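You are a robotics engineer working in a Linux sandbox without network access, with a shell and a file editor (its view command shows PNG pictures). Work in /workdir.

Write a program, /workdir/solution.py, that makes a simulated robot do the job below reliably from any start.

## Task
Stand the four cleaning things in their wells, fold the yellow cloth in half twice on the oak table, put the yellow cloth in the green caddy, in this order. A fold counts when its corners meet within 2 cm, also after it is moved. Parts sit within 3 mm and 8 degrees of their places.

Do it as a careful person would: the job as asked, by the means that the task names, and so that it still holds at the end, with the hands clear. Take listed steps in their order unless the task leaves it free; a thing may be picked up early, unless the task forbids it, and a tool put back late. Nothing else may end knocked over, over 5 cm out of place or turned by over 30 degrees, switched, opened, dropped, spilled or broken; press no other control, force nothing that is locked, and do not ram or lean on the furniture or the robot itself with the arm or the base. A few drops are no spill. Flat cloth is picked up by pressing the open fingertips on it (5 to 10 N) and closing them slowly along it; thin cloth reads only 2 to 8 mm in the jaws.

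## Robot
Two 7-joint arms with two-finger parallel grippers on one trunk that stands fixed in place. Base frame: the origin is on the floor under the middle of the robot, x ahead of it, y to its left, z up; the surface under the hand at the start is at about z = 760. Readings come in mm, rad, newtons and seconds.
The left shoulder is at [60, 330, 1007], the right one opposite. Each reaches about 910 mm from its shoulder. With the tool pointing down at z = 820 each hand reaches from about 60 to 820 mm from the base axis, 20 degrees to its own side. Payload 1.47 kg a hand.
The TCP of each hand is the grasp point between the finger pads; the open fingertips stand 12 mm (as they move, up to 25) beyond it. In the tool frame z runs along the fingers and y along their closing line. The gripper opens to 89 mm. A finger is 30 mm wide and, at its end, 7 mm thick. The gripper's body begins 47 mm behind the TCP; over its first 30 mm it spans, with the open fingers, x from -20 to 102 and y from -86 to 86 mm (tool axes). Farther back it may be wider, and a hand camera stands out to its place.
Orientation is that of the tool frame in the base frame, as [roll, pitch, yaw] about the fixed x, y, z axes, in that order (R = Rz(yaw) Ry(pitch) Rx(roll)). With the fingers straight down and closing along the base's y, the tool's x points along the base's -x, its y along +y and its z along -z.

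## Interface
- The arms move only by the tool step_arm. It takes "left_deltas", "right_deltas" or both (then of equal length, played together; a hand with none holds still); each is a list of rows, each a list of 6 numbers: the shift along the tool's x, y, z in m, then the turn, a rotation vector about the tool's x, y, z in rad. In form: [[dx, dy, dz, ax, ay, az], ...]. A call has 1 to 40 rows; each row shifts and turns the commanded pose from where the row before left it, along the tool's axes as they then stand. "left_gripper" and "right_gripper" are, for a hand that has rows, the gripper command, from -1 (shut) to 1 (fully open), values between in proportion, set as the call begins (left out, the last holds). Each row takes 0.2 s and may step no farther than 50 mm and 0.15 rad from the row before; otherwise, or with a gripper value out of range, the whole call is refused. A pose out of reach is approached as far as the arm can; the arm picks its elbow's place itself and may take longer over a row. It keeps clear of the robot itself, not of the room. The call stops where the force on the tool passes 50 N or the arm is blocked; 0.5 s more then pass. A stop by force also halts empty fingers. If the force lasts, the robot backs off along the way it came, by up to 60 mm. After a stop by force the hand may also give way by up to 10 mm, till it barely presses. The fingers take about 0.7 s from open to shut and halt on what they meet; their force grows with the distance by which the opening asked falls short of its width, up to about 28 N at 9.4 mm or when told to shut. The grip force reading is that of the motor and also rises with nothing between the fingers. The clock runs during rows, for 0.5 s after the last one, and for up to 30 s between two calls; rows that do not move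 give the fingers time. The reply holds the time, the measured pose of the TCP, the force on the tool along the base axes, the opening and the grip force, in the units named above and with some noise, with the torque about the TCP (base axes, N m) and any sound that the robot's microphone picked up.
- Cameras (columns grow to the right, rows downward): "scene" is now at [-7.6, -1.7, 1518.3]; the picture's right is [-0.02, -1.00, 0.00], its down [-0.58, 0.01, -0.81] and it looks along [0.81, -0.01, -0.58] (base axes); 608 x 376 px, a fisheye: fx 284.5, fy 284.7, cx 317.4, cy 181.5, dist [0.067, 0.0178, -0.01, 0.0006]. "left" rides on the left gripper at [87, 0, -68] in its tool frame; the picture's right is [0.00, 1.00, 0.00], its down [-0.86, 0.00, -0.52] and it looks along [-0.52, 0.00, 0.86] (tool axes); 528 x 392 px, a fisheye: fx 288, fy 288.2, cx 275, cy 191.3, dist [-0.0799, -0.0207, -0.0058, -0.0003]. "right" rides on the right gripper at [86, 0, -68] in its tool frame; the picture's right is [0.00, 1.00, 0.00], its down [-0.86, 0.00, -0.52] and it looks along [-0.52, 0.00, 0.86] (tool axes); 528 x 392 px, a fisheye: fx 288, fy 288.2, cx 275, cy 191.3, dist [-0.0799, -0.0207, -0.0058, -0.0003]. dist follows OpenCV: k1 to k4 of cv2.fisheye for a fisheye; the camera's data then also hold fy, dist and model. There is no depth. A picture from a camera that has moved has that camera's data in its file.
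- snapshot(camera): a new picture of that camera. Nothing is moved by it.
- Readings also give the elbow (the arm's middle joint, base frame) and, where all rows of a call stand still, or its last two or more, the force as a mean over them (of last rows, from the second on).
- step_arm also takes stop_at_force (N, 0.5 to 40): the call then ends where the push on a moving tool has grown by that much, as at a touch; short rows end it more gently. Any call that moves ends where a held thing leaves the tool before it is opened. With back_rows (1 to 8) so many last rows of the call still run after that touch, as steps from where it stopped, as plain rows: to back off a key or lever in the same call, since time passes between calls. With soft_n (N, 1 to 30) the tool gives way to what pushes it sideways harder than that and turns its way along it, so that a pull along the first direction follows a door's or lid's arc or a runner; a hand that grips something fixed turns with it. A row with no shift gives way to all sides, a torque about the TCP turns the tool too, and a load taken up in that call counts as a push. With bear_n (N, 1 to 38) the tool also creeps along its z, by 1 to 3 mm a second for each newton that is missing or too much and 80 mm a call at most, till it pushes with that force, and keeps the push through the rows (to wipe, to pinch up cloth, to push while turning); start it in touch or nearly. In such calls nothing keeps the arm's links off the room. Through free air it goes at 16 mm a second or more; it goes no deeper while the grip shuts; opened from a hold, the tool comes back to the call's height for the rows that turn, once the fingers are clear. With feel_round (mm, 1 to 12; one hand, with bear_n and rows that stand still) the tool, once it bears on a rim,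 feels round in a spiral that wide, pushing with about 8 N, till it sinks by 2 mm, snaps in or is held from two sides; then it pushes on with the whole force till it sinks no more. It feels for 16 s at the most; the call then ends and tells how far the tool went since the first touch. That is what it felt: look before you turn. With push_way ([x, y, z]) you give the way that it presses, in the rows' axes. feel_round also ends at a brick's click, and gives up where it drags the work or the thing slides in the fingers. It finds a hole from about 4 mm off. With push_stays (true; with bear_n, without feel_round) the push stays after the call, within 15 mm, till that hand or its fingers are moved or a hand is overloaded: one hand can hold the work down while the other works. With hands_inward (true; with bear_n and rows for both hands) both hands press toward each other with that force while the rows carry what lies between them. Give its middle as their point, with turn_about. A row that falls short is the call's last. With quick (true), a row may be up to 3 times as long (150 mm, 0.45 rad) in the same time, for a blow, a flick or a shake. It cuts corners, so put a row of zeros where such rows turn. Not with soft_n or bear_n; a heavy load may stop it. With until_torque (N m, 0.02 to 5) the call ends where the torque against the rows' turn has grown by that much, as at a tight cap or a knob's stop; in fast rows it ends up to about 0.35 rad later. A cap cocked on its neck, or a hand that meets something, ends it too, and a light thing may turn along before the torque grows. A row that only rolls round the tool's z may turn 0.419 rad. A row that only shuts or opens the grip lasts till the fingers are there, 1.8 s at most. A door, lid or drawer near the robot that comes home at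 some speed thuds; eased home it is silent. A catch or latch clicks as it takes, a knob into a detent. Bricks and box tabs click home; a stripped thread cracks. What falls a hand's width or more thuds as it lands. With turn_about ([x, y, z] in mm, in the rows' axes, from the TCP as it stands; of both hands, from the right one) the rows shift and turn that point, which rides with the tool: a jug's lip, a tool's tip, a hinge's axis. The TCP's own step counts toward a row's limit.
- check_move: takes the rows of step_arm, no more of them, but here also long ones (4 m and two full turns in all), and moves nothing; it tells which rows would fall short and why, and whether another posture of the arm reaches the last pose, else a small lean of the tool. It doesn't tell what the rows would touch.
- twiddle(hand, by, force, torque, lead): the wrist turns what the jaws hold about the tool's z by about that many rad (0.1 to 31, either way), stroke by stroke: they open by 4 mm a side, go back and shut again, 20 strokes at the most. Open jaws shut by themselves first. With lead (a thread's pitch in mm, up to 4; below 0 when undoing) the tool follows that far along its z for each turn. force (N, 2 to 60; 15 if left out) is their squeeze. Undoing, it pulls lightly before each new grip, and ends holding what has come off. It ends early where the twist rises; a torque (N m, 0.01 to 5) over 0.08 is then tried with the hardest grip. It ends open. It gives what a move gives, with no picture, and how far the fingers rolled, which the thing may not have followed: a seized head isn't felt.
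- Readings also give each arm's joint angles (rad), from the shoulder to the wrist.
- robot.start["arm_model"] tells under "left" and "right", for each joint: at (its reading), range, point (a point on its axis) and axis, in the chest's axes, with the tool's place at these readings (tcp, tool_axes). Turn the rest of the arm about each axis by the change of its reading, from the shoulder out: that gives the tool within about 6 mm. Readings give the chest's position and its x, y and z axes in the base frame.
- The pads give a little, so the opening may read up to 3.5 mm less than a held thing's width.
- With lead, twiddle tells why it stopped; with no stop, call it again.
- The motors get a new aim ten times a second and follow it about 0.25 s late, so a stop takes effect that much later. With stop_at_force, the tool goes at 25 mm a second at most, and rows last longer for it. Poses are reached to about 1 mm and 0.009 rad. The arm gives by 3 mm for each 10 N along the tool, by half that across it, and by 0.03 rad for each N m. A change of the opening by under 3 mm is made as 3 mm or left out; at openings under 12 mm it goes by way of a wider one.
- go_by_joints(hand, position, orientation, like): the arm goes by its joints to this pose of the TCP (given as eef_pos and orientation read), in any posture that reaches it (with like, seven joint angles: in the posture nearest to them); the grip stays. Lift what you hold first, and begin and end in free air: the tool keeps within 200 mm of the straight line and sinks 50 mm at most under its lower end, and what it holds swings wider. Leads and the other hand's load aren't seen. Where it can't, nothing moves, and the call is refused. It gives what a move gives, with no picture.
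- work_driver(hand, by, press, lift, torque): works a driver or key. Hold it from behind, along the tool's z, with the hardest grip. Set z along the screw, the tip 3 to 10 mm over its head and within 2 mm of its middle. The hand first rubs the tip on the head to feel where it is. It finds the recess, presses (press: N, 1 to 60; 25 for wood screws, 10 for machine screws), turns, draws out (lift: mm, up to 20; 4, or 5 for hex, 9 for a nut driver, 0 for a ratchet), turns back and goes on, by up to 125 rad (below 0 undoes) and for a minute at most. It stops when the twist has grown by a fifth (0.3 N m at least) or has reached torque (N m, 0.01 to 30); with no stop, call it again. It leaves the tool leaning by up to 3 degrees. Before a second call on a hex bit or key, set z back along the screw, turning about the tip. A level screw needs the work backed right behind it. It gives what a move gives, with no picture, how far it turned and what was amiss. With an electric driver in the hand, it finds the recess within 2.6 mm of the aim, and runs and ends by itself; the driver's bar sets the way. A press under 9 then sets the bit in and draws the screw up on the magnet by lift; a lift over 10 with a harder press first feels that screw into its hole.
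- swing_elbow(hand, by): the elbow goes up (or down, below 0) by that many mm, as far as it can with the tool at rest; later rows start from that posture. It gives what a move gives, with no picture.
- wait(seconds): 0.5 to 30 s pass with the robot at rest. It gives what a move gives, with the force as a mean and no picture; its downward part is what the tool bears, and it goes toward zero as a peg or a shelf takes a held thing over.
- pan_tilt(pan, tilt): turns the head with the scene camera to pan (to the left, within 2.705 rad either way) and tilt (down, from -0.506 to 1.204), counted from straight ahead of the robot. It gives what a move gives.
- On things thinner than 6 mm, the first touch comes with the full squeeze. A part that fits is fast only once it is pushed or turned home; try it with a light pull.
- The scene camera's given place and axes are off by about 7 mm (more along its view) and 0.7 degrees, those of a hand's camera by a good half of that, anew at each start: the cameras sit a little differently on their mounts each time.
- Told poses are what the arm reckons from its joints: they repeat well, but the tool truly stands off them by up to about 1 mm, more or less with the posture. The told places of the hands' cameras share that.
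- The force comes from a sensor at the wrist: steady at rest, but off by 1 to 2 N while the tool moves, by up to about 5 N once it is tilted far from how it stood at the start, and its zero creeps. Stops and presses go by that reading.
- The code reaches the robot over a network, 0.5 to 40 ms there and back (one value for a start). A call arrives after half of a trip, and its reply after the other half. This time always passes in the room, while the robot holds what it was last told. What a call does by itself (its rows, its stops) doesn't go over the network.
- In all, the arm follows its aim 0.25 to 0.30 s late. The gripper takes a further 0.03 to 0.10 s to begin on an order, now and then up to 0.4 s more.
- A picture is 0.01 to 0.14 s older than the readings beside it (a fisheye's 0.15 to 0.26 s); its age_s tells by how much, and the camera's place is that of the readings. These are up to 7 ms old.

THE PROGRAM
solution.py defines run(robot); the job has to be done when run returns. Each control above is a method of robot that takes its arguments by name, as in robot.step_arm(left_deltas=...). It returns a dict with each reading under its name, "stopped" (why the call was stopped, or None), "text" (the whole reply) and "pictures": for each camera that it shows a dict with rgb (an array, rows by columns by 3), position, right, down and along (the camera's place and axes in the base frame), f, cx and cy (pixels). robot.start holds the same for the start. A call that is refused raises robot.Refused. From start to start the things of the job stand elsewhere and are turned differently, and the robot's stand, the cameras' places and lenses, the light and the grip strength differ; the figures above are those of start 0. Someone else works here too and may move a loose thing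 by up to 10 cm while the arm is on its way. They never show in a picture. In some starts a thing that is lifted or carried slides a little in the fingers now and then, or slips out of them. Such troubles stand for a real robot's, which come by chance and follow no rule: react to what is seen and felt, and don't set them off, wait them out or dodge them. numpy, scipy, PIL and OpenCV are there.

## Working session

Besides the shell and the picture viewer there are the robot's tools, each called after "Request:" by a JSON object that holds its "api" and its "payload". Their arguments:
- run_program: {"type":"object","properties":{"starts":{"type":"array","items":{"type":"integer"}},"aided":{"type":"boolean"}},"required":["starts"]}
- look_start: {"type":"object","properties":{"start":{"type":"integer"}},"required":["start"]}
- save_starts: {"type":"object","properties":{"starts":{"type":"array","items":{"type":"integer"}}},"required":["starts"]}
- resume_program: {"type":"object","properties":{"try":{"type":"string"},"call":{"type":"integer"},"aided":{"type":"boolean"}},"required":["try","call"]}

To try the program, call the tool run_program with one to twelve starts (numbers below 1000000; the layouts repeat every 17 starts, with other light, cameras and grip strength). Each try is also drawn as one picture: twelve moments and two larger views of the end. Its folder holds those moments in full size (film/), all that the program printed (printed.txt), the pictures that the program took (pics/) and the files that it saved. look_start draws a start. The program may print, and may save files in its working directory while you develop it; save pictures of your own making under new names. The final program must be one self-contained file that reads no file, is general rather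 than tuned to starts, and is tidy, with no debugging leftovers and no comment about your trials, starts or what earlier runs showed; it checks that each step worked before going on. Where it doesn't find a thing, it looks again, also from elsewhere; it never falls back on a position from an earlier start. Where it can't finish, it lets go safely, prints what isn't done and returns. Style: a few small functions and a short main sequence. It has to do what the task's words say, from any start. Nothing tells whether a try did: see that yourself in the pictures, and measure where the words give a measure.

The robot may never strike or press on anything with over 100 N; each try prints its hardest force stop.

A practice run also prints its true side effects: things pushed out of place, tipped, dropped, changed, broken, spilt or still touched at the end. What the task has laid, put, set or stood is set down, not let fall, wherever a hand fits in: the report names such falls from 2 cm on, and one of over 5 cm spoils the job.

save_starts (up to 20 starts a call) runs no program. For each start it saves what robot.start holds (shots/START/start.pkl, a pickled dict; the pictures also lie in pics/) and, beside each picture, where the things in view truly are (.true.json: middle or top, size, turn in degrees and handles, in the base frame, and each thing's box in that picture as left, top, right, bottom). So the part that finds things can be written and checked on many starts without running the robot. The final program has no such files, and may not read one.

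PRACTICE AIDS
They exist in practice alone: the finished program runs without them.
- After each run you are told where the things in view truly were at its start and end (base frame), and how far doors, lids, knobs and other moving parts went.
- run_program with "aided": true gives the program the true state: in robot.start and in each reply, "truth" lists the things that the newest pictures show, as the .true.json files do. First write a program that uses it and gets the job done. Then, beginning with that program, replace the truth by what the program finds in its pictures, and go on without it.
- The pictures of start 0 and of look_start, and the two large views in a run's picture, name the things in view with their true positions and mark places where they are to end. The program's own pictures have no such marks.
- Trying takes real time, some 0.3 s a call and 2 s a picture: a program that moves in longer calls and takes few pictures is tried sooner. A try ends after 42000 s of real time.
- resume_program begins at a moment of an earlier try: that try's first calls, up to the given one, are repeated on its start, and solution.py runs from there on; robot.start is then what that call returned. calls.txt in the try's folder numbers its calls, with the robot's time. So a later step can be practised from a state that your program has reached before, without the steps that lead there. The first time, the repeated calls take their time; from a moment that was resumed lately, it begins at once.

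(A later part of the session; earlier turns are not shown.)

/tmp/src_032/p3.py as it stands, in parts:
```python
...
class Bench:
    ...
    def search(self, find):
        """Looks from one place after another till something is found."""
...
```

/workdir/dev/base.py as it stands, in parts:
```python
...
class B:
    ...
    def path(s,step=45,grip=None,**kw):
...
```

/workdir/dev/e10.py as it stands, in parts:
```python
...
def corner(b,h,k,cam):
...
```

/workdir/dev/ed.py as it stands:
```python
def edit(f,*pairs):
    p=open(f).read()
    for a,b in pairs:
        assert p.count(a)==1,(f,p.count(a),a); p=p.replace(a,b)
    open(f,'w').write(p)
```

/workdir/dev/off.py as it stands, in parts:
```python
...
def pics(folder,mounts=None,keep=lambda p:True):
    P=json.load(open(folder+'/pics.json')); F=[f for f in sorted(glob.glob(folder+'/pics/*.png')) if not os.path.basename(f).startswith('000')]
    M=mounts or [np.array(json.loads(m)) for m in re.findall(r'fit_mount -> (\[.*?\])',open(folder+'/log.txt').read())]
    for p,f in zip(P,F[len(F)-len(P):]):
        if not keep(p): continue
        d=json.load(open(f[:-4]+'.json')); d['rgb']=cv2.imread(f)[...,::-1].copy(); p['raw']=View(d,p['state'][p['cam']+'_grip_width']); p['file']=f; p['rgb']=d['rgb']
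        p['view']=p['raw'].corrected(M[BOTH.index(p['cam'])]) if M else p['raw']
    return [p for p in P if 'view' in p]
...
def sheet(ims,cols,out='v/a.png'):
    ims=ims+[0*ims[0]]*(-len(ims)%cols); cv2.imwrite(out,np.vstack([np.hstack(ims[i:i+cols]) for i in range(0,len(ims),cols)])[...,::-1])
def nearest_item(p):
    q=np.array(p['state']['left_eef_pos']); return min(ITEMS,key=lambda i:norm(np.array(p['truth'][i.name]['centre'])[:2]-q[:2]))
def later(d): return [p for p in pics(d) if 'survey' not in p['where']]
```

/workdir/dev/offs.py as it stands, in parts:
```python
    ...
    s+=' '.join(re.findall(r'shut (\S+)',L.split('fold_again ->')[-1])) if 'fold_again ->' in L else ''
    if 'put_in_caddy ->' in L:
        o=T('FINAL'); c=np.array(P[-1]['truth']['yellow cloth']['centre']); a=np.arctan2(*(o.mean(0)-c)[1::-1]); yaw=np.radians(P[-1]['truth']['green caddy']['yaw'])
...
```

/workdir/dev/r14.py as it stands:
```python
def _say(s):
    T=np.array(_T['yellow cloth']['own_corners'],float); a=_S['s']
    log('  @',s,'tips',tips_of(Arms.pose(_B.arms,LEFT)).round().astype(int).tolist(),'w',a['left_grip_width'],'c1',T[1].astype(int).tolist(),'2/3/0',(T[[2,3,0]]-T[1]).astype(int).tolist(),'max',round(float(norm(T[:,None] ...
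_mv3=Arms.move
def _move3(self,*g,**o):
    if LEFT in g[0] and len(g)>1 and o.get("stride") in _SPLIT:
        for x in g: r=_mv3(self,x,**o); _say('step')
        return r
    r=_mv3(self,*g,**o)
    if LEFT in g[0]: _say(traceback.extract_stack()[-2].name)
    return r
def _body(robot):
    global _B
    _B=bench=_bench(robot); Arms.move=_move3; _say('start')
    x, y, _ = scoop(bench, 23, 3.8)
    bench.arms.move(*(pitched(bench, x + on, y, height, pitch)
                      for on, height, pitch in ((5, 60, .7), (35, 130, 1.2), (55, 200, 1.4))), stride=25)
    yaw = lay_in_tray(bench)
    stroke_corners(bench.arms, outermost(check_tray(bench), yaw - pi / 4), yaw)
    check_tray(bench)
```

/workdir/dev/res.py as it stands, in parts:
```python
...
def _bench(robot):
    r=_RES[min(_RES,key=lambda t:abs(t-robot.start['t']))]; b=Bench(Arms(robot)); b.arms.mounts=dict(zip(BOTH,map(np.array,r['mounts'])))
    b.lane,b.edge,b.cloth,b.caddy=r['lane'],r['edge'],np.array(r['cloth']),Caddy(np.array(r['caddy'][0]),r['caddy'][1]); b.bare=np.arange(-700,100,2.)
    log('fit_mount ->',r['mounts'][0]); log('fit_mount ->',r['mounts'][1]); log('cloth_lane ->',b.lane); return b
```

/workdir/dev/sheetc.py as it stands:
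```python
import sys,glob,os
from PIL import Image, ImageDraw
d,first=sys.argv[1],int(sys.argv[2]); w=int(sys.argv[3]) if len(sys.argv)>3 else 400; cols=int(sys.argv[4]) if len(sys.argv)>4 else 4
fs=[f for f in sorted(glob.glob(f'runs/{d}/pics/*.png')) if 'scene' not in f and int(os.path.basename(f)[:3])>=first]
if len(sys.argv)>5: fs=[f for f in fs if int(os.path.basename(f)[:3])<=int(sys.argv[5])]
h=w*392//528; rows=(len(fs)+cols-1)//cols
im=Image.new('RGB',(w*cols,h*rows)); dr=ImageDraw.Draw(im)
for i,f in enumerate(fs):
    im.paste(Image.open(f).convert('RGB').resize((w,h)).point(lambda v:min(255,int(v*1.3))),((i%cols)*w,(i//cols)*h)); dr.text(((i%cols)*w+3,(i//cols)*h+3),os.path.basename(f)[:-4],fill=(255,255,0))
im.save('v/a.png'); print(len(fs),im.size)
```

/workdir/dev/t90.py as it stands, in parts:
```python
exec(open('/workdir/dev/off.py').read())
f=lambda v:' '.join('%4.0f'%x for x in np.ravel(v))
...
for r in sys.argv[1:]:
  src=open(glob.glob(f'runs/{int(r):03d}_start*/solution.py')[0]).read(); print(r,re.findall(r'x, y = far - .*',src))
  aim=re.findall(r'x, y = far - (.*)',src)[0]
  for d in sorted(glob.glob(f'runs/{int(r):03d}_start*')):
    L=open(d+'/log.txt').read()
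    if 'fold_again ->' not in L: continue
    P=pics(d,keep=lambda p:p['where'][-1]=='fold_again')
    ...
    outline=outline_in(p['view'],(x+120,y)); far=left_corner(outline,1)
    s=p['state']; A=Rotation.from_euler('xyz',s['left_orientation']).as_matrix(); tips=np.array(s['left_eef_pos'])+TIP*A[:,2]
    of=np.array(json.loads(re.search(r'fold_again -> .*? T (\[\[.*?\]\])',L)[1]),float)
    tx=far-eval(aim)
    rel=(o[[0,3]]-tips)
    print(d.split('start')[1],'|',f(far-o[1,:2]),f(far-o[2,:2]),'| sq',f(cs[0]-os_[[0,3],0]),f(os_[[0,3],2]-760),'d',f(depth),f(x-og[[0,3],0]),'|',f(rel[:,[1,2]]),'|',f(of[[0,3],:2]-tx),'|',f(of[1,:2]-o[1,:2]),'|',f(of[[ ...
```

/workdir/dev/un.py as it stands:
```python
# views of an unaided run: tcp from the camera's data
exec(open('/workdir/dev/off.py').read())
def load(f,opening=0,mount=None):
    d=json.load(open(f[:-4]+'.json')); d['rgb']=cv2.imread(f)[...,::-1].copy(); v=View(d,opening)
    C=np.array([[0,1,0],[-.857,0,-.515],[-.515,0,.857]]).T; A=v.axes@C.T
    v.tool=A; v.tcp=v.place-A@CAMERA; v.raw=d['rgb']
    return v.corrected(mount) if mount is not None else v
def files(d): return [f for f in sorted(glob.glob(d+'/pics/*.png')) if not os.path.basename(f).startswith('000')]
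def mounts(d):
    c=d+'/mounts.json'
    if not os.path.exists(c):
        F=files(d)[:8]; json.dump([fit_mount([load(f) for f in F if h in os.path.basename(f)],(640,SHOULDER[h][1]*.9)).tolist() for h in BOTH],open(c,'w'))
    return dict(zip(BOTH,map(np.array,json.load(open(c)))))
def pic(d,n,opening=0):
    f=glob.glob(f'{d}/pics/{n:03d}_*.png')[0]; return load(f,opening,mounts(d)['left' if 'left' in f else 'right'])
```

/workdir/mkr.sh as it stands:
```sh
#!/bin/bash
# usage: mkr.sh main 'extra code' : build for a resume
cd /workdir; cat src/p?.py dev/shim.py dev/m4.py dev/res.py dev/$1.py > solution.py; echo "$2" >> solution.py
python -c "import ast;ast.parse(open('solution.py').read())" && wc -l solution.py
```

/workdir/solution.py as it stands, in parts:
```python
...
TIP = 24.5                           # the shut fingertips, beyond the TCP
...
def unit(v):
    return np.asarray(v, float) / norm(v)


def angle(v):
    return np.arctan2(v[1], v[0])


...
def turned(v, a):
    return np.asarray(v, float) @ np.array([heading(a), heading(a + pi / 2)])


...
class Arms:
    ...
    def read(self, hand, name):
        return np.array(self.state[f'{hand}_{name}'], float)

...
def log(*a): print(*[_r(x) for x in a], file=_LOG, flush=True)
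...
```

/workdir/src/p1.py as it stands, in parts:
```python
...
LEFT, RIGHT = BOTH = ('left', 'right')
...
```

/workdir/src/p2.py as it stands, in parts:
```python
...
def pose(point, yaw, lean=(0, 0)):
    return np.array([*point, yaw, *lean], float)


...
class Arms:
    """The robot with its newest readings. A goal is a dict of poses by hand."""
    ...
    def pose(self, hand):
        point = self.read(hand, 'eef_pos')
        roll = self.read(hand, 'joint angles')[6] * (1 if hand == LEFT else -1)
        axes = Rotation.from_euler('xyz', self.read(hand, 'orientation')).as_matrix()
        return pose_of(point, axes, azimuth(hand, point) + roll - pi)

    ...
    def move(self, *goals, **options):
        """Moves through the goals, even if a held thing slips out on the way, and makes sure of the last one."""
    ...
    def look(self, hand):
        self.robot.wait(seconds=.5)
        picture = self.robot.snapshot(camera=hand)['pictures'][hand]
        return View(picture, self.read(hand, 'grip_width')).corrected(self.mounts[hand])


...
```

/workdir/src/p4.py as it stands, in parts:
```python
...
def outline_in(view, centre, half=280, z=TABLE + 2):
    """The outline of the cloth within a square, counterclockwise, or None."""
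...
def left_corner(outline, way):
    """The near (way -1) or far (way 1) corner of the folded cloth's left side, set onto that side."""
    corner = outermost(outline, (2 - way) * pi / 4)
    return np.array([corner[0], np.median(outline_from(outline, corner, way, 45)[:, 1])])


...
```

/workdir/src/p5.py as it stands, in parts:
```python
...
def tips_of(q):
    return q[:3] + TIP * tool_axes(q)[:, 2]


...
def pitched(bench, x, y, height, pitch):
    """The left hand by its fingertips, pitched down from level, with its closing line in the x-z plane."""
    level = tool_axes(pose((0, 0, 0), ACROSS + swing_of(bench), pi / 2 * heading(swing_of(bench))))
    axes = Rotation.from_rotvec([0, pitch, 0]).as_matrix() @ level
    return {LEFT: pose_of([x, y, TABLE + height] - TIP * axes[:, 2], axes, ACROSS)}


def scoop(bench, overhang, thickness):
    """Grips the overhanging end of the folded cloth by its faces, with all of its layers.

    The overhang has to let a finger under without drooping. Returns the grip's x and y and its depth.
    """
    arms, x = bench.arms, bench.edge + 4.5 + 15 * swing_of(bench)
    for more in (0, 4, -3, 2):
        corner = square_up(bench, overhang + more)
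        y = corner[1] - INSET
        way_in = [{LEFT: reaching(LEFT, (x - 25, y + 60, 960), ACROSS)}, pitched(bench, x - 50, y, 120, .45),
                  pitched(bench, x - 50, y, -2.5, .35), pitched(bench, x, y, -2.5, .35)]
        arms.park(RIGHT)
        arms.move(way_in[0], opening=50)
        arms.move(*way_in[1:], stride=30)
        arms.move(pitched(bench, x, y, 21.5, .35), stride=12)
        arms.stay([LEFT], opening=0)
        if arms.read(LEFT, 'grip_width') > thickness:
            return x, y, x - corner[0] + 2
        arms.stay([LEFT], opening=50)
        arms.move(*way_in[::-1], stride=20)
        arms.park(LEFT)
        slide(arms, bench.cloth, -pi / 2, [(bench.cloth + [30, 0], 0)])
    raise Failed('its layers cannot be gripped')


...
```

```bash
cd /workdir
cat > dev/t91.py <<'E'
exec(open('/workdir/dev/off.py').read())
ims=[]
for r in sys.argv[1:]:
  for d in sorted(glob.glob(f'runs/{int(r):03d}_start*')):
    L=open(d+'/log.txt').read()
    if 'put_in_caddy ->' not in L: continue
    P=pics(d,keep=lambda p:p['where'][-1]=='_move2')
    if not P: continue
    p=P[-1]; o=np.array(p['truth']['yellow cloth']['own_corners'],float); s=p['state']; A=Rotation.from_euler('xyz',s['left_orientation']).as_matrix(); tips=np.array(s['left_eef_pos'])+TIP*A[:,2]
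    b=unit(A[:,0]*[-1,-1,0])[:2]; a=turned(b,-pi/2); a*=-np.sign(a@A[:2,2])
    F=np.array(json.loads(re.search(r'FINAL T (\[\[.*?\]\])',L)[1]),float); M=np.array([[*a,0],[*b,0],[0,0,1]]).T
    f=lambda v:' '.join('%3.0f'%x for x in np.ravel(v))
    im=cv2.resize(np.uint8(np.clip(p['rgb']*1.5,0,255)),(330,245)); n=d.split('start')[1]
    cv2.putText(im,n+' fin '+f((F[0]-F[1])@M),(3,14),0,.5,(255,255,255)); ims.append(im)
    print(n,'c1-tips',f((o[1]-tips)@M),'| 0-1',f((o[0]-o[1])@M),'| final c1-tips',f((F[1]-tips)@M),' 0-1',f((F[0]-F[1])@M),'| yaw %.1f'%angle(b),'tips z %.0f'%tips[2])
sheet(ims,5)
E
python3 dev/t91.py 66 78
```

```text
141 c1-tips  -1  42  15 | 0-1  18   5 -17 | final c1-tips  14  45  -4  0-1   7   4  -6 | yaw -3.0 tips z 778
151 c1-tips  -5  38  23 | 0-1  24  11 -14 | final c1-tips  19  43   9  0-1   3  13 -19 | yaw -1.5 tips z 777
152 c1-tips  -1  36  10 | 0-1  11  13 -14 | final c1-tips  12  37  -2  0-1  -2  13  -8 | yaw -1.6 tips z 776
153 c1-tips   1  40  14 | 0-1   3  14 -13 | final c1-tips  12  44  -3  0-1  -2  12  -9 | yaw -1.5 tips z 777
154 c1-tips -13  37   6 | 0-1  27  13   3 | final c1-tips   1  38   3  0-1  24  12 -13 | yaw -1.9 tips z 777
156 c1-tips   1  42  16 | 0-1  17   4 -17 | final c1-tips  16  47  -7  0-1   2   3  -6 | yaw -1.6 tips z 778
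157 c1-tips   1  38  12 | 0-1  17   7 -17 | final c1-tips  11  41  -3  0-1   8   4  -8 | yaw -1.6 tips z 776
158 c1-tips  -0  43  13 | 0-1  11  10 -13 | final c1-tips  11  42   1  0-1   8   9 -13 | yaw -3.0 tips z 778
159 c1-tips  -3  43  15 | 0-1  13   8 -19 | final c1-tips  11  45  -1  0-1  -1   7 -11 | yaw -1.7 tips z 777
163 c1-tips   2  41  11 | 0-1   9  13 -11 | final c1-tips  14  44  -5  0-1   1  11  -8 | yaw -1.6 tips z 778
164 c1-tips  -2  42  22 | 0-1  18   6 -18 | final c1-tips  21  45  -3  0-1   1   5  -8 | yaw -1.1 tips z 776
144 c1-tips  -0  37  10 | 0-1   8  14 -11 | final c1-tips   7  41  -4  0-1   5  12  -7 | yaw -1.5 tips z 776
154 c1-tips   1  39  14 | 0-1  15   9 -14 | final c1-tips   8  41   8  0-1   9   7 -18 | yaw -1.9 tips z 778
165 c1-tips   3  36  16 | 0-1  10  14  -8 | final c1-tips  16  38  -4  0-1   4  16  -9 | yaw -1.4 tips z 778
166 c1-tips   3  36  18 | 0-1   9  14 -12 | final c1-tips  13  39  -1  0-1   4  13  -6 | yaw -1.5 tips z 777
167 c1-tips   5  39  18 | 0-1  10   7 -17 | final c1-tips  19  40   4  0-1   2   5 -11 | yaw -3.1 tips z 778
168 c1-tips  -1  41   6 | 0-1  11   1 -11 | final c1-tips   6  41  -5  0-1   5   4  -7 | yaw -1.5 tips z 777
169 c1-tips  -1  42  14 | 0-1  11  -4 -10 | final c1-tips  10  45  -4  0-1  10  -8  -4 | yaw -1.6 tips z 778
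170 c1-tips   3  39  11 | 0-1   9   9 -13 | final c1-tips  14  43   5  0-1   4   5  -9 | yaw -1.5 tips z 778
171 c1-tips  -3  41   1 | 0-1  11   8 -14 | final c1-tips  10  40  -4  0-1  -1   9  -9 | yaw -1.9 tips z 778
172 c1-tips   7  36  14 | 0-1   9   8 -12 | final c1-tips  16  40  -5  0-1   0   7  -8 | yaw -1.8 tips z 778
173 c1-tips  -4  44  16 | 0-1  14   9 -12 | final c1-tips   9  49  -5  0-1  10   4  -9 | yaw -1.6 tips z 779
174 c1-tips   2  33  11 | 0-1   8  18 -23 | final c1-tips  12  36  -2  0-1  -4  17 -10 | yaw -1.6 tips z 777
```

View /workdir/v/a.png

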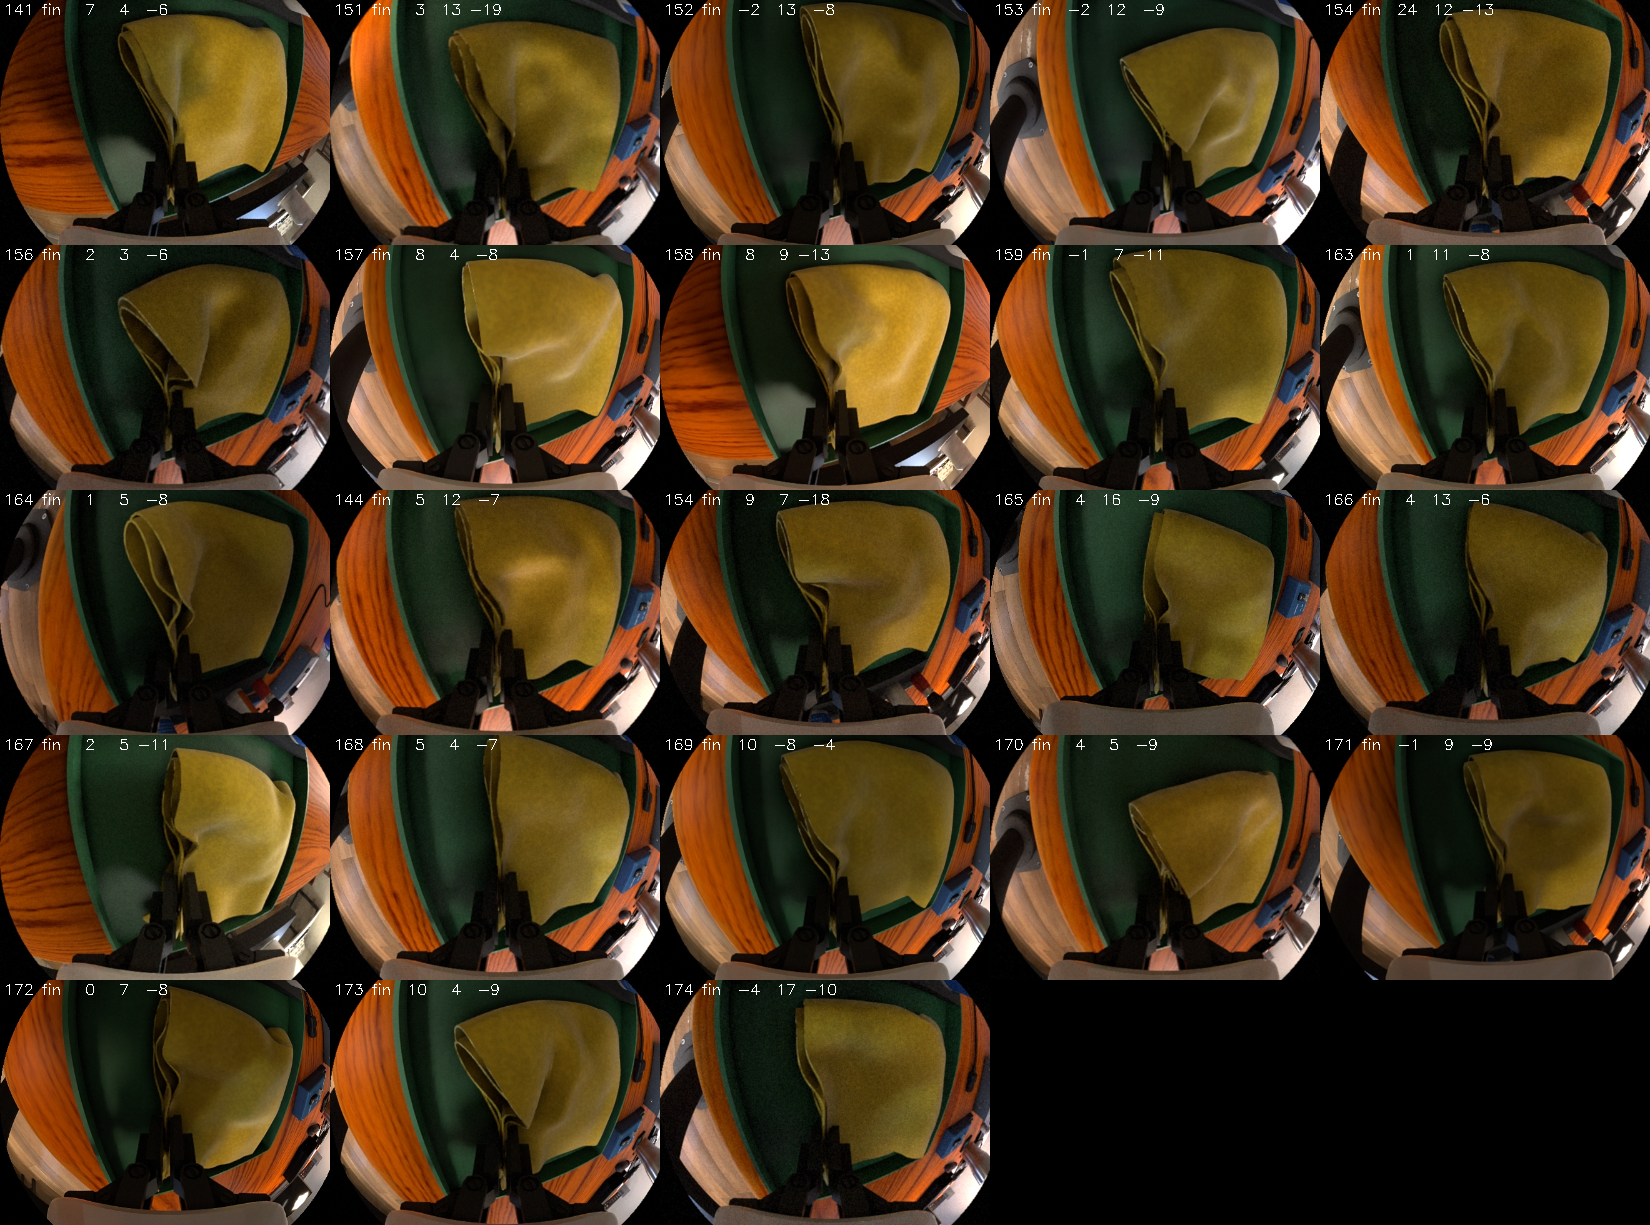

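```bash
cd /workdir
cat > dev/r16.py <<'E'
def _body(robot):
    global _B
    _B=bench=_bench(robot); arms=bench.arms; Arms.move=_move3; _say('start')
    _s=arms.stay
    def stay(h,c=1,**o):
        if o=={'opening':0}: arms.look(LEFT)
        r=_s(h,c,**o)
        if o=={'opening':0}: arms.look(LEFT)
        return r
    arms.stay=stay
    x, y, depth = scoop(bench, 25, 2.2)
    for on, height, pitch in ((0,45,.55),(0,85,1),(10,120,1.3),(60,125,1.5)):
        arms.move(pitched(bench, x + on, y, height, pitch), stride=20); arms.look(LEFT)
def _say(s):
    T=np.array(_T['yellow cloth']['own_corners'],float); a=_S['s']; t=tips_of(Arms.pose(_B.arms,LEFT))
    log('  @',s,'tips',t.round().astype(int).tolist(),'w',a['left_grip_width'],'0/3 rel tips',(T[[0,3]]-t).round().astype(int).tolist())
E
cat dev/r14.py dev/r16.py > dev/r16a.py; ./mkr.sh r16a '_SPLIT=()'
```

```text
1521 solution.py
```

Request:
{"api": "resume_program", "payload": {"try": "094_start201", "call": 362, "aided": true}}

```text
start 201: the program ran to its end; ended at 646 s after 26 calls; force stops 0; side effects: cc cloth is still touched; picture: runs/100_start201/film.png
truly, at the start (base frame, mm): green caddy middle [554.0, 6.0, 773.0], turned 180.0 degrees; screen spray middle [444.0, 238.0, 818.0], turned 29.0 degrees; alcohol bottle middle [561.0, 195.0, 805.0], turned -46.0 degrees; swab tube middle [701.0, 206.0, 804.0], turned 26.0 degrees; lens brush middle [645.0, 172.0, 805.0], turned -75.0 degrees; yellow cloth middle [550.0, -303.0, 774.0], its own corners [[583.0, -238.0, 767.0], [514.0, -280.0, 761.0], [488.0, -410.0, 761.0], [656.0, -278.0, 761.0]], 28% lying open; oak table top [920.0, -520.0, 760.0], turned -90.0 degrees; green caddy top [525.0, 6.0, 764.0],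 turned 180.0 degrees
truly, at the end (base frame, mm): green caddy middle [562.0, 0.0, 773.0], turned -179.0 degrees; screen spray middle [657.0, -65.0, 822.0], turned 11.0 degrees; alcohol bottle middle [655.0, -10.0, 809.0], turned 70.0 degrees; swab tube middle [655.0, 39.0, 808.0], turned -48.0 degrees; lens brush middle [654.0, 80.0, 809.0], turned 57.0 degrees; yellow cloth middle [495.0, -248.0, 784.0], its own corners [[345.0, -173.0, 746.0], [631.0, -196.0, 761.0], [614.0, -176.0, 761.0], [419.0, -208.0, 891.0]], 42% lying open; green caddy top [533.0, -1.0, 764.0], turned -179.0 degrees; fan tester switch middle [705.0, -142.0, 788.0], turned to -9.0 degrees (shut -9.0, open 9.0); parts dish middle [715.0, -690.0, 770.0], turned -90.0 degrees; fan tester middle [740.0, -150.0, 776.0], turned -90.0 degrees; cover screw middle [565.0, -838.0, 799.0], turned -94.0 degrees; cover screw middle [605.0, -841.0, 799.0], turned -94.0 degrees; mains connector middle [715.0, -27.0, 767.0], turned 0.0 degrees; base cover middle [841.0, -469.0, 800.0], turned -94.0 degrees; fan tester battery middle [782.0, -150.0, 771.0], turned -90.0 degrees; power brick middle [841.0, -475.0, 780.0], turned -94.0 degrees
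truly, parts that move: fan tester switch turns from -9 (shut) to 9 (open) degrees: -9 at the start, -9 to -9 on the way, -9 at the end; load switch turns from -9 (shut) to 9 (open) degrees: -9 at the start, -9 to -9 on the way, -9 at the end; current dial turns from 0 (shut) to 240 (open) degrees: -0 at the start, -0 to -0 on the way, -0 at the end; blower rotor turns from 0 (shut) to 360 (open) degrees: 0 at the start, 0 to 0 on the way, 0 at the end
```

```bash
cd /workdir; d=$(ls runs | tail -1); echo $d; grep "@\|END\|shut\|square\|EXC" runs/$d/log.txt | cut -c1-200; python3 dev/sheetc.py $d 1 400 4
```

```text
100_start201
  @ start tips [470, 130, 976] w 25.6 0/3 rel tips [[-114, -321, -234], [-114, -318, -220]]
square_up -> [359.8, -185.3] T [[356, -191, 742], [640, -194, 761], [647, -188, 761], [356, -188, 756]] gaps [14, 9, 285, 291] max 292 0.49 c 3 t 621.7
  @ scoop tips [360, -178, 935] w 50.4 0/3 rel tips [[-4, -13, -193], [-4, -10, -179]]
  @ scoop tips [385, -237, 757] w 50.4 0/3 rel tips [[-15, 46, -25], [-19, 49, -17]]
  @ scoop tips [385, -237, 782] w 50.4 0/3 rel tips [[-27, 42, -34], [-25, 46, -21]]
   shut 2.5 27.8
  @ _body tips [385, -237, 804] w 2.5 0/3 rel tips [[-30, 34, -38], [-20, 29, -17]]
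  @ _body tips [386, -237, 845] w 2.5 0/3 rel tips [[-34, 40, -82], [-23, 33, -7]]
  @ _body tips [395, -238, 880] w 2.5 0/3 rel tips [[-44, 64, -143], [-22, 35, -1]]
  @ _body tips [444, -238, 886] w 2.5 0/3 rel tips [[-99, 65, -140], [-26, 28, 5]]
END t 645.8 wall 1356
8 (1600, 592)
```

View /workdir/v/a.png

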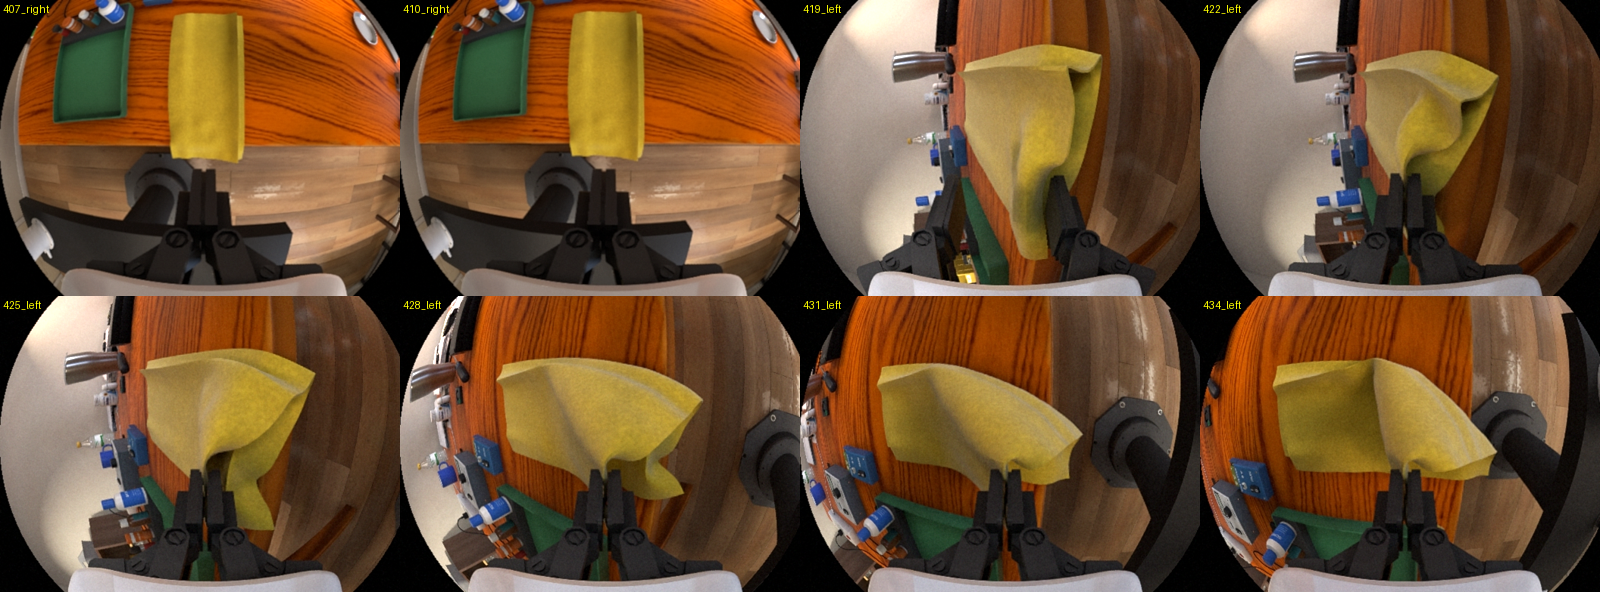

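```bash
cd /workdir
python3 - <<'E'
import sys; sys.path.insert(0,'dev')
from ed import edit
edit('src/p5.py',("arms.move(way_in[0], opening=50)","arms.move(way_in[0], opening=72)"),("arms.move(pitched(bench, x, y, 21.5, .35), stride=12)","arms.move(pitched(bench, x, y, 21.5, .35), stride=12, opening=50)"))
E
grep -n "opening=72" src/*.py; ./mkr.sh r16a '_SPLIT=()'
```

```text
src/p5.py:315:        arms.move(way_in[0], opening=72)
1521 solution.py
```

Request:
{"api": "resume_program", "payload": {"try": "094_start201", "call": 362, "aided": true}}

```text
start 201: the program ran to its end; ended at 647 s after 26 calls; force stops 0; side effects: cc cloth is still touched; picture: runs/101_start201/film.png
truly, at the start (base frame, mm): green caddy middle [554.0, 6.0, 773.0], turned 180.0 degrees; screen spray middle [444.0, 238.0, 818.0], turned 29.0 degrees; alcohol bottle middle [561.0, 195.0, 805.0], turned -46.0 degrees; swab tube middle [701.0, 206.0, 804.0], turned 26.0 degrees; lens brush middle [645.0, 172.0, 805.0], turned -75.0 degrees; yellow cloth middle [550.0, -303.0, 774.0], its own corners [[583.0, -238.0, 767.0], [514.0, -280.0, 761.0], [488.0, -410.0, 761.0], [656.0, -278.0, 761.0]], 28% lying open; oak table top [920.0, -520.0, 760.0], turned -90.0 degrees; green caddy top [525.0, 6.0, 764.0], turned 180.0 degrees
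truly, at the end (base frame, mm): green caddy middle [562.0, 0.0, 773.0], turned -179.0 degrees; screen spray middle [657.0, -65.0, 822.0], turned 11.0 degrees; alcohol bottle middle [655.0, -10.0, 809.0], turned 70.0 degrees; swab tube middle [655.0, 39.0, 808.0], turned -48.0 degrees; lens brush middle [654.0, 80.0, 809.0], turned 57.0 degrees; yellow cloth middle [491.0, -251.0, 798.0], its own corners [[439.0, -196.0, 910.0], [602.0, -191.0, 761.0], [609.0, -185.0, 761.0], [452.0, -188.0, 906.0]], 31% lying open; green caddy top [533.0, -1.0, 764.0], turned -179.0 degrees; fan tester switch middle [705.0, -142.0, 788.0], turned to -9.0 degrees (shut -9.0, open 9.0); parts dish middle [715.0, -690.0, 770.0], turned -90.0 degrees; fan tester middle [740.0, -150.0, 776.0], turned -90.0 degrees; cover screw middle [565.0, -838.0, 799.0], turned -94.0 degrees; cover screw middle [605.0, -841.0, 799.0], turned -94.0 degrees; mains connector middle [715.0, -27.0, 767.0], turned 0.0 degrees; base cover middle [841.0, -469.0, 800.0], turned -94.0 degrees; fan tester battery middle [782.0, -150.0, 771.0], turned -90.0 degrees; power brick middle [841.0, -475.0, 780.0], turned -94.0 degrees
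truly, parts that move: fan tester switch turns from -9 (shut) to 9 (open) degrees: -9 at the start, -9 to -9 on the way, -9 at the end; load switch turns from -9 (shut) to 9 (open) degrees: -9 at the start, -9 to -9 on the way, -9 at the end; current dial turns from 0 (shut) to 240 (open) degrees: -0 at the start, -0 to -0 on the way, -0 at the end
```

```bash
cd /workdir; d=$(ls runs | tail -1); echo $d; grep "@\|END\|shut\|square\|EXC" runs/$d/log.txt | cut -c1-200; python3 dev/sheetc.py $d 411 400 3
```

```text
101_start201
  @ start tips [470, 130, 975] w 25.6 0/3 rel tips [[-114, -321, -233], [-114, -318, -219]]
square_up -> [357.8, -185.3] T [[356, -191, 742], [640, -194, 761], [647, -188, 761], [356, -188, 756]] gaps [14, 9, 285, 291] max 292 0.49 c 3 t 621.7
  @ scoop tips [361, -178, 935] w 72.0 0/3 rel tips [[-5, -13, -193], [-5, -10, -179]]
  @ scoop tips [385, -238, 758] w 72.0 0/3 rel tips [[-29, 47, -16], [-29, 51, -5]]
  @ scoop tips [385, -237, 781] w 50.0 0/3 rel tips [[-35, 41, -16], [-29, 49, -11]]
   shut 12.3 27.5
  @ _body tips [383, -237, 804] w 12.3 0/3 rel tips [[-28, 38, 7], [-20, 48, 10]]
  @ _body tips [385, -238, 845] w 12.3 0/3 rel tips [[-21, 40, 18], [-11, 50, 19]]
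  @ _body tips [396, -236, 880] w 12.3 0/3 rel tips [[-13, 41, 23], [1, 49, 23]]
  @ _body tips [444, -238, 885] w 12.3 0/3 rel tips [[-6, 41, 25], [6, 50, 21]]
END t 646.6 wall 104
7 (1200, 888)
```

View /workdir/v/a.png

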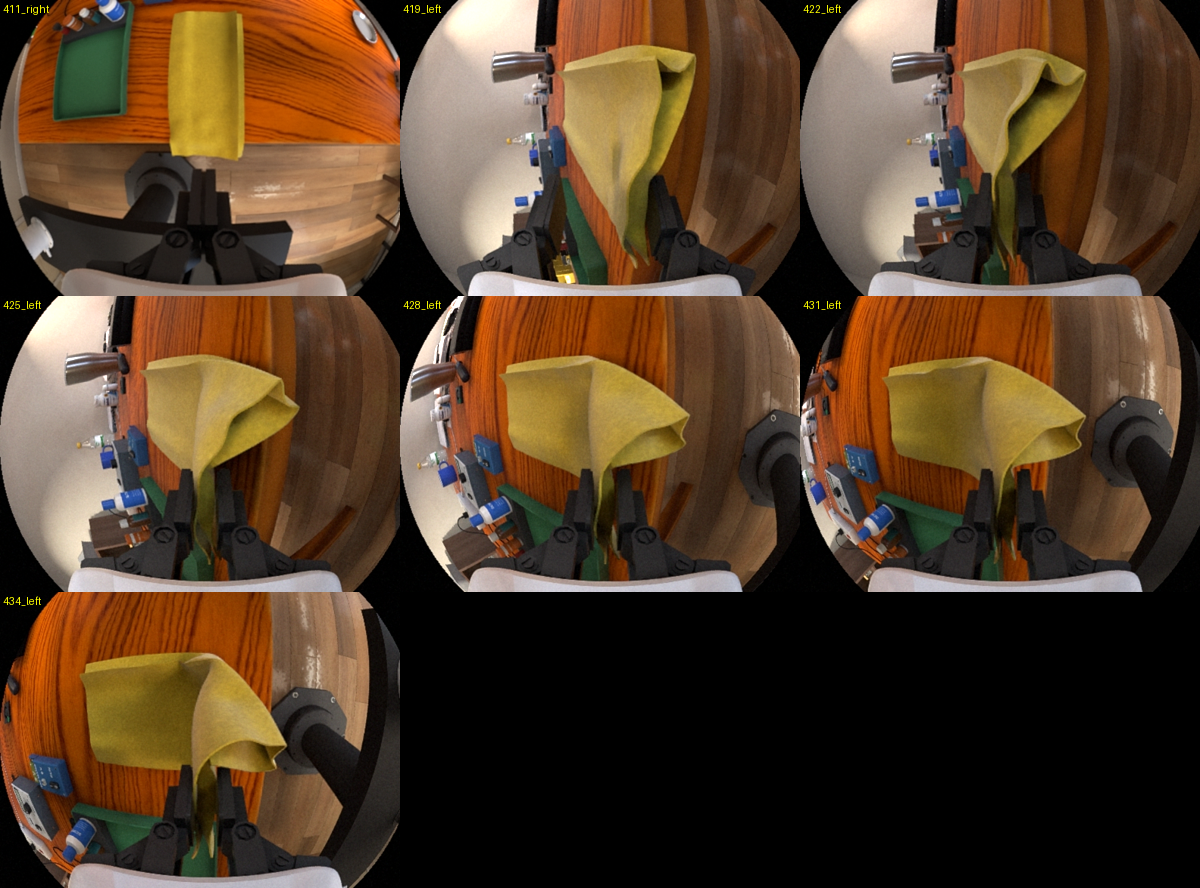

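```bash
cd /workdir && cat > dev/t92.py <<'E'
exec(open('/workdir/dev/un.py').read())
f=lambda v:' '.join('%5.1f'%x for x in np.ravel(v))
def meas(view,c):
    o=outline_in(view,c); corner=left_corner(o,-1); band=o[abs(o[:,1]-corner[1]+28)<20,0]; return band.min(),band.max(),corner[0]
print('start | seen length | near-c0arc  far-c0arc  corner-c0arc | true overhang, droop | w')
for r in sys.argv[1:]:
  for d in sorted(glob.glob(f'runs/{int(r):03d}_start*')):
    L=open(d+'/log.txt').read()
    if 'scoop ->' not in L: continue
    P=pics(d,keep=lambda p:'fold_again' in p['where'] and 'square_up' in p['where'])
    if not P: continue
    p=P[-1]; o=np.array(p['truth']['yellow cloth']['own_corners'],float); n,fa,c=meas(p['view'],o[:,:2].mean(0)-[0,70]); arc=o[1,0]-290.5
    m=re.search(r'scoop -> (\[.*?\]).*? w (\S+)',L); edge=min((335,385,435,485),key=lambda e:abs(e-json.loads(m[1])[0]))
    print(d.split('start')[1],'|',f(fa-n),'|',f([n-arc,fa-arc,c-arc]),'|',f([edge-arc,o[0,2]-761]),'|',m[2])
n,fa,c=meas(pic('runs/094_start201',406),(500,-250)); print(201,fa-n,f(np.array([n,fa,c])-349.5))
E
python3 dev/t92.py 60 66 78
```

```text
start | seen length | near-c0arc  far-c0arc  corner-c0arc | true overhang, droop | w
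136 | 302.0 |  -2.5 299.5   1.5 |  25.5  -5.0 | 2.9
138 | 301.0 |  -0.5 300.5   2.5 |  24.5  -7.0 | 2.7
140 | 304.0 |  -2.5 301.5   3.5 |  23.5  -4.0 | 2.8
143 | 304.0 |  -3.8 300.2  -0.8 |  20.5  -4.0 | 2.9
145 | 300.0 |  -2.5 297.5   3.5 |  21.5  -2.0 | 2.8
148 | 302.0 |  -1.8 300.2   1.2 |  23.5  -6.0 | 2.9
149 | 301.0 |  -1.2 299.8   0.8 |  25.5  -3.0 | 3.0
150 | 302.0 |  -1.8 300.2   2.2 |  23.5  -2.0 | 2.8
141 | 299.0 |   1.2 300.2   0.2 |  27.5  -5.0 | 2.8
151 | 301.0 |  -2.2 298.8   0.8 |  25.5  -6.0 | 2.8
152 | 303.0 |  -1.8 301.2   4.2 |  23.5  -3.0 | 2.8
153 | 303.0 |  -1.0 302.0   1.0 |  21.5  -4.0 | 2.9
154 | 302.0 |   8.2 310.2  11.2 |  31.5  -3.0 | 2.7
156 | 302.0 |  -3.2 298.8   0.8 |  17.5  -5.0 | 2.7
157 | 299.0 |   1.0 300.0   2.0 |  23.5  -4.0 | 2.9
158 | 300.0 |   0.5 300.5   4.5 |  23.5  -4.0 | 2.9
159 | 302.0 |  -3.0 299.0   0.0 |  23.5  -4.0 | 2.9
163 | 302.0 |   0.8 302.8   2.8 |  22.5  -4.0 | 2.9
164 | 302.0 |  -4.8 297.2  -1.8 |  23.5  -2.0 | 2.9
144 | 300.0 |   1.2 301.2   5.2 |  23.5  -3.0 | 2.8
154 | 302.0 |  -1.0 301.0   4.0 |  24.5  -4.0 | 2.7
165 | 301.0 |   1.8 302.8   3.8 |  27.5  -6.0 | 2.6
166 | 302.0 |  -3.0 299.0   0.0 |  20.5  -1.0 | 2.8
167 | 301.0 |  -0.8 300.2   3.2 |  24.5  -2.0 | 2.8
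168 | 302.0 |  -2.0 300.0   1.0 |  21.5  -4.0 | 2.7
169 | 301.0 |  -1.5 299.5  -1.5 |  20.5  -1.0 | 2.5
170 | 303.0 |  -1.8 301.2   3.2 |  27.5  -4.0 | 2.8
171 | 304.0 |  -1.5 302.5   2.5 |  22.5  -4.0 | 2.9
172 | 299.0 |  -1.8 297.2   0.2 |  26.5  -7.0 | 2.9
173 | 301.0 |  -4.2 296.8  -1.2 |  17.5  -4.0 | 2.9
174 | 303.0 |   0.2 303.2   4.2 |  22.5  -4.0 | 2.9
201 295.0   6.5 301.5   9.5
```

```bash
cd /workdir && cat > dev/t93.py <<'E'
exec(open('/workdir/dev/off.py').read())
rows=[]
for r in sys.argv[1:]:
  aim=eval(re.findall(r'x, y = far - (.*)',open(glob.glob(f'runs/{int(r):03d}_start*/solution.py')[0]).read())[0].replace('depth','0'))
  for d in sorted(glob.glob(f'runs/{int(r):03d}_start*')):
    L=open(d+'/log.txt').read()
    if 'fold_again ->' not in L or 'has_flap -> True' in L or d.endswith('066_start154'): continue
    P=pics(d,keep=lambda p:p['where'][-1]=='fold_again' or 'fold_again' in p['where'] and 'square_up' in p['where'])
    p,s=P[-1],P[-2]; x,y,depth=json.loads(re.search(r'scoop -> (\[.*?\])',L)[1])
    o=outline_in(p['view'],(x+120,y)); far=left_corner(o,1); of=np.array(json.loads(re.search(r'fold_again -> .*? T (\[\[.*?\]\])',L)[1]),float)
    band=o[(abs(o[:,1]-far[1]+28)<20)&(o[:,0]>far[0]-30),0]
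    t=np.array(s['truth']['yellow cloth']['own_corners'],float); o2=outline_in(s['view'],t[:,:2].mean(0)-[0,70]); c=left_corner(o2,-1); b2=o2[abs(o2[:,1]-c[1]+28)<20,0]
    nb=b2[b2<b2.mean()]; fb=b2[b2>b2.mean()]
    target=far-[depth,0]-aim
    err=(of[[0,3],:2].mean(0)-of[[1,2],:2].mean(0))   # achieved offset between the halves
    base=err[0]-target[0]-x   # what is left when the aim is taken out
    rows.append([err[0],err[1]]+[base+F-N+2*0+0 for F in (0,)for N in (0,)]+[far[0],band.max(),np.median(band),c[0],b2.min(),np.median(nb),np.median(fb),x])
A=np.array(rows); print(len(A),'achieved',A[:,:2].mean(0).round(1),A[:,:2].std(0).round(1))
for fn,F in zip(('corner','max','median'),A[:,3:6].T):
    for nn,N in zip(('corner','min','median','both'),(A[:,6],A[:,7],A[:,8],(A[:,8]+A[:,9]-298)/2)):
        e=A[:,2]+A[:,10]+F-(A[:,10]-N); print(fn,nn,'offset with aim far-(x-near): mean %.1f sd %.1f range %.0f %.0f'%(e.mean(),e.std(),e.min(),e.max()))
E
python3 dev/t93.py 66 78
```

```text
21 achieved [ 3.1 -5.6] [4.1 2. ]
corner corner offset with aim far-(x-near): mean 10.6 sd 4.0 range -2 18
corner min offset with aim far-(x-near): mean 7.6 sd 3.6 range -2 14
corner median offset with aim far-(x-near): mean 8.7 sd 3.7 range -2 14
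corner both offset with aim far-(x-near): mean 9.2 sd 3.6 range -0 16
max corner offset with aim far-(x-near): mean 14.7 sd 3.6 range 6 20
max min offset with aim far-(x-near): mean 11.7 sd 3.2 range 4 16
max median offset with aim far-(x-near): mean 12.9 sd 3.2 range 6 17
max both offset with aim far-(x-near): mean 13.3 sd 3.4 range 7 18
median corner offset with aim far-(x-near): mean 13.7 sd 3.6 range 4 19
median min offset with aim far-(x-near): mean 10.7 sd 3.3 range 4 15
median median offset with aim far-(x-near): mean 11.8 sd 3.3 range 4 16
median both offset with aim far-(x-near): mean 12.3 sd 3.4 range 6 17
```

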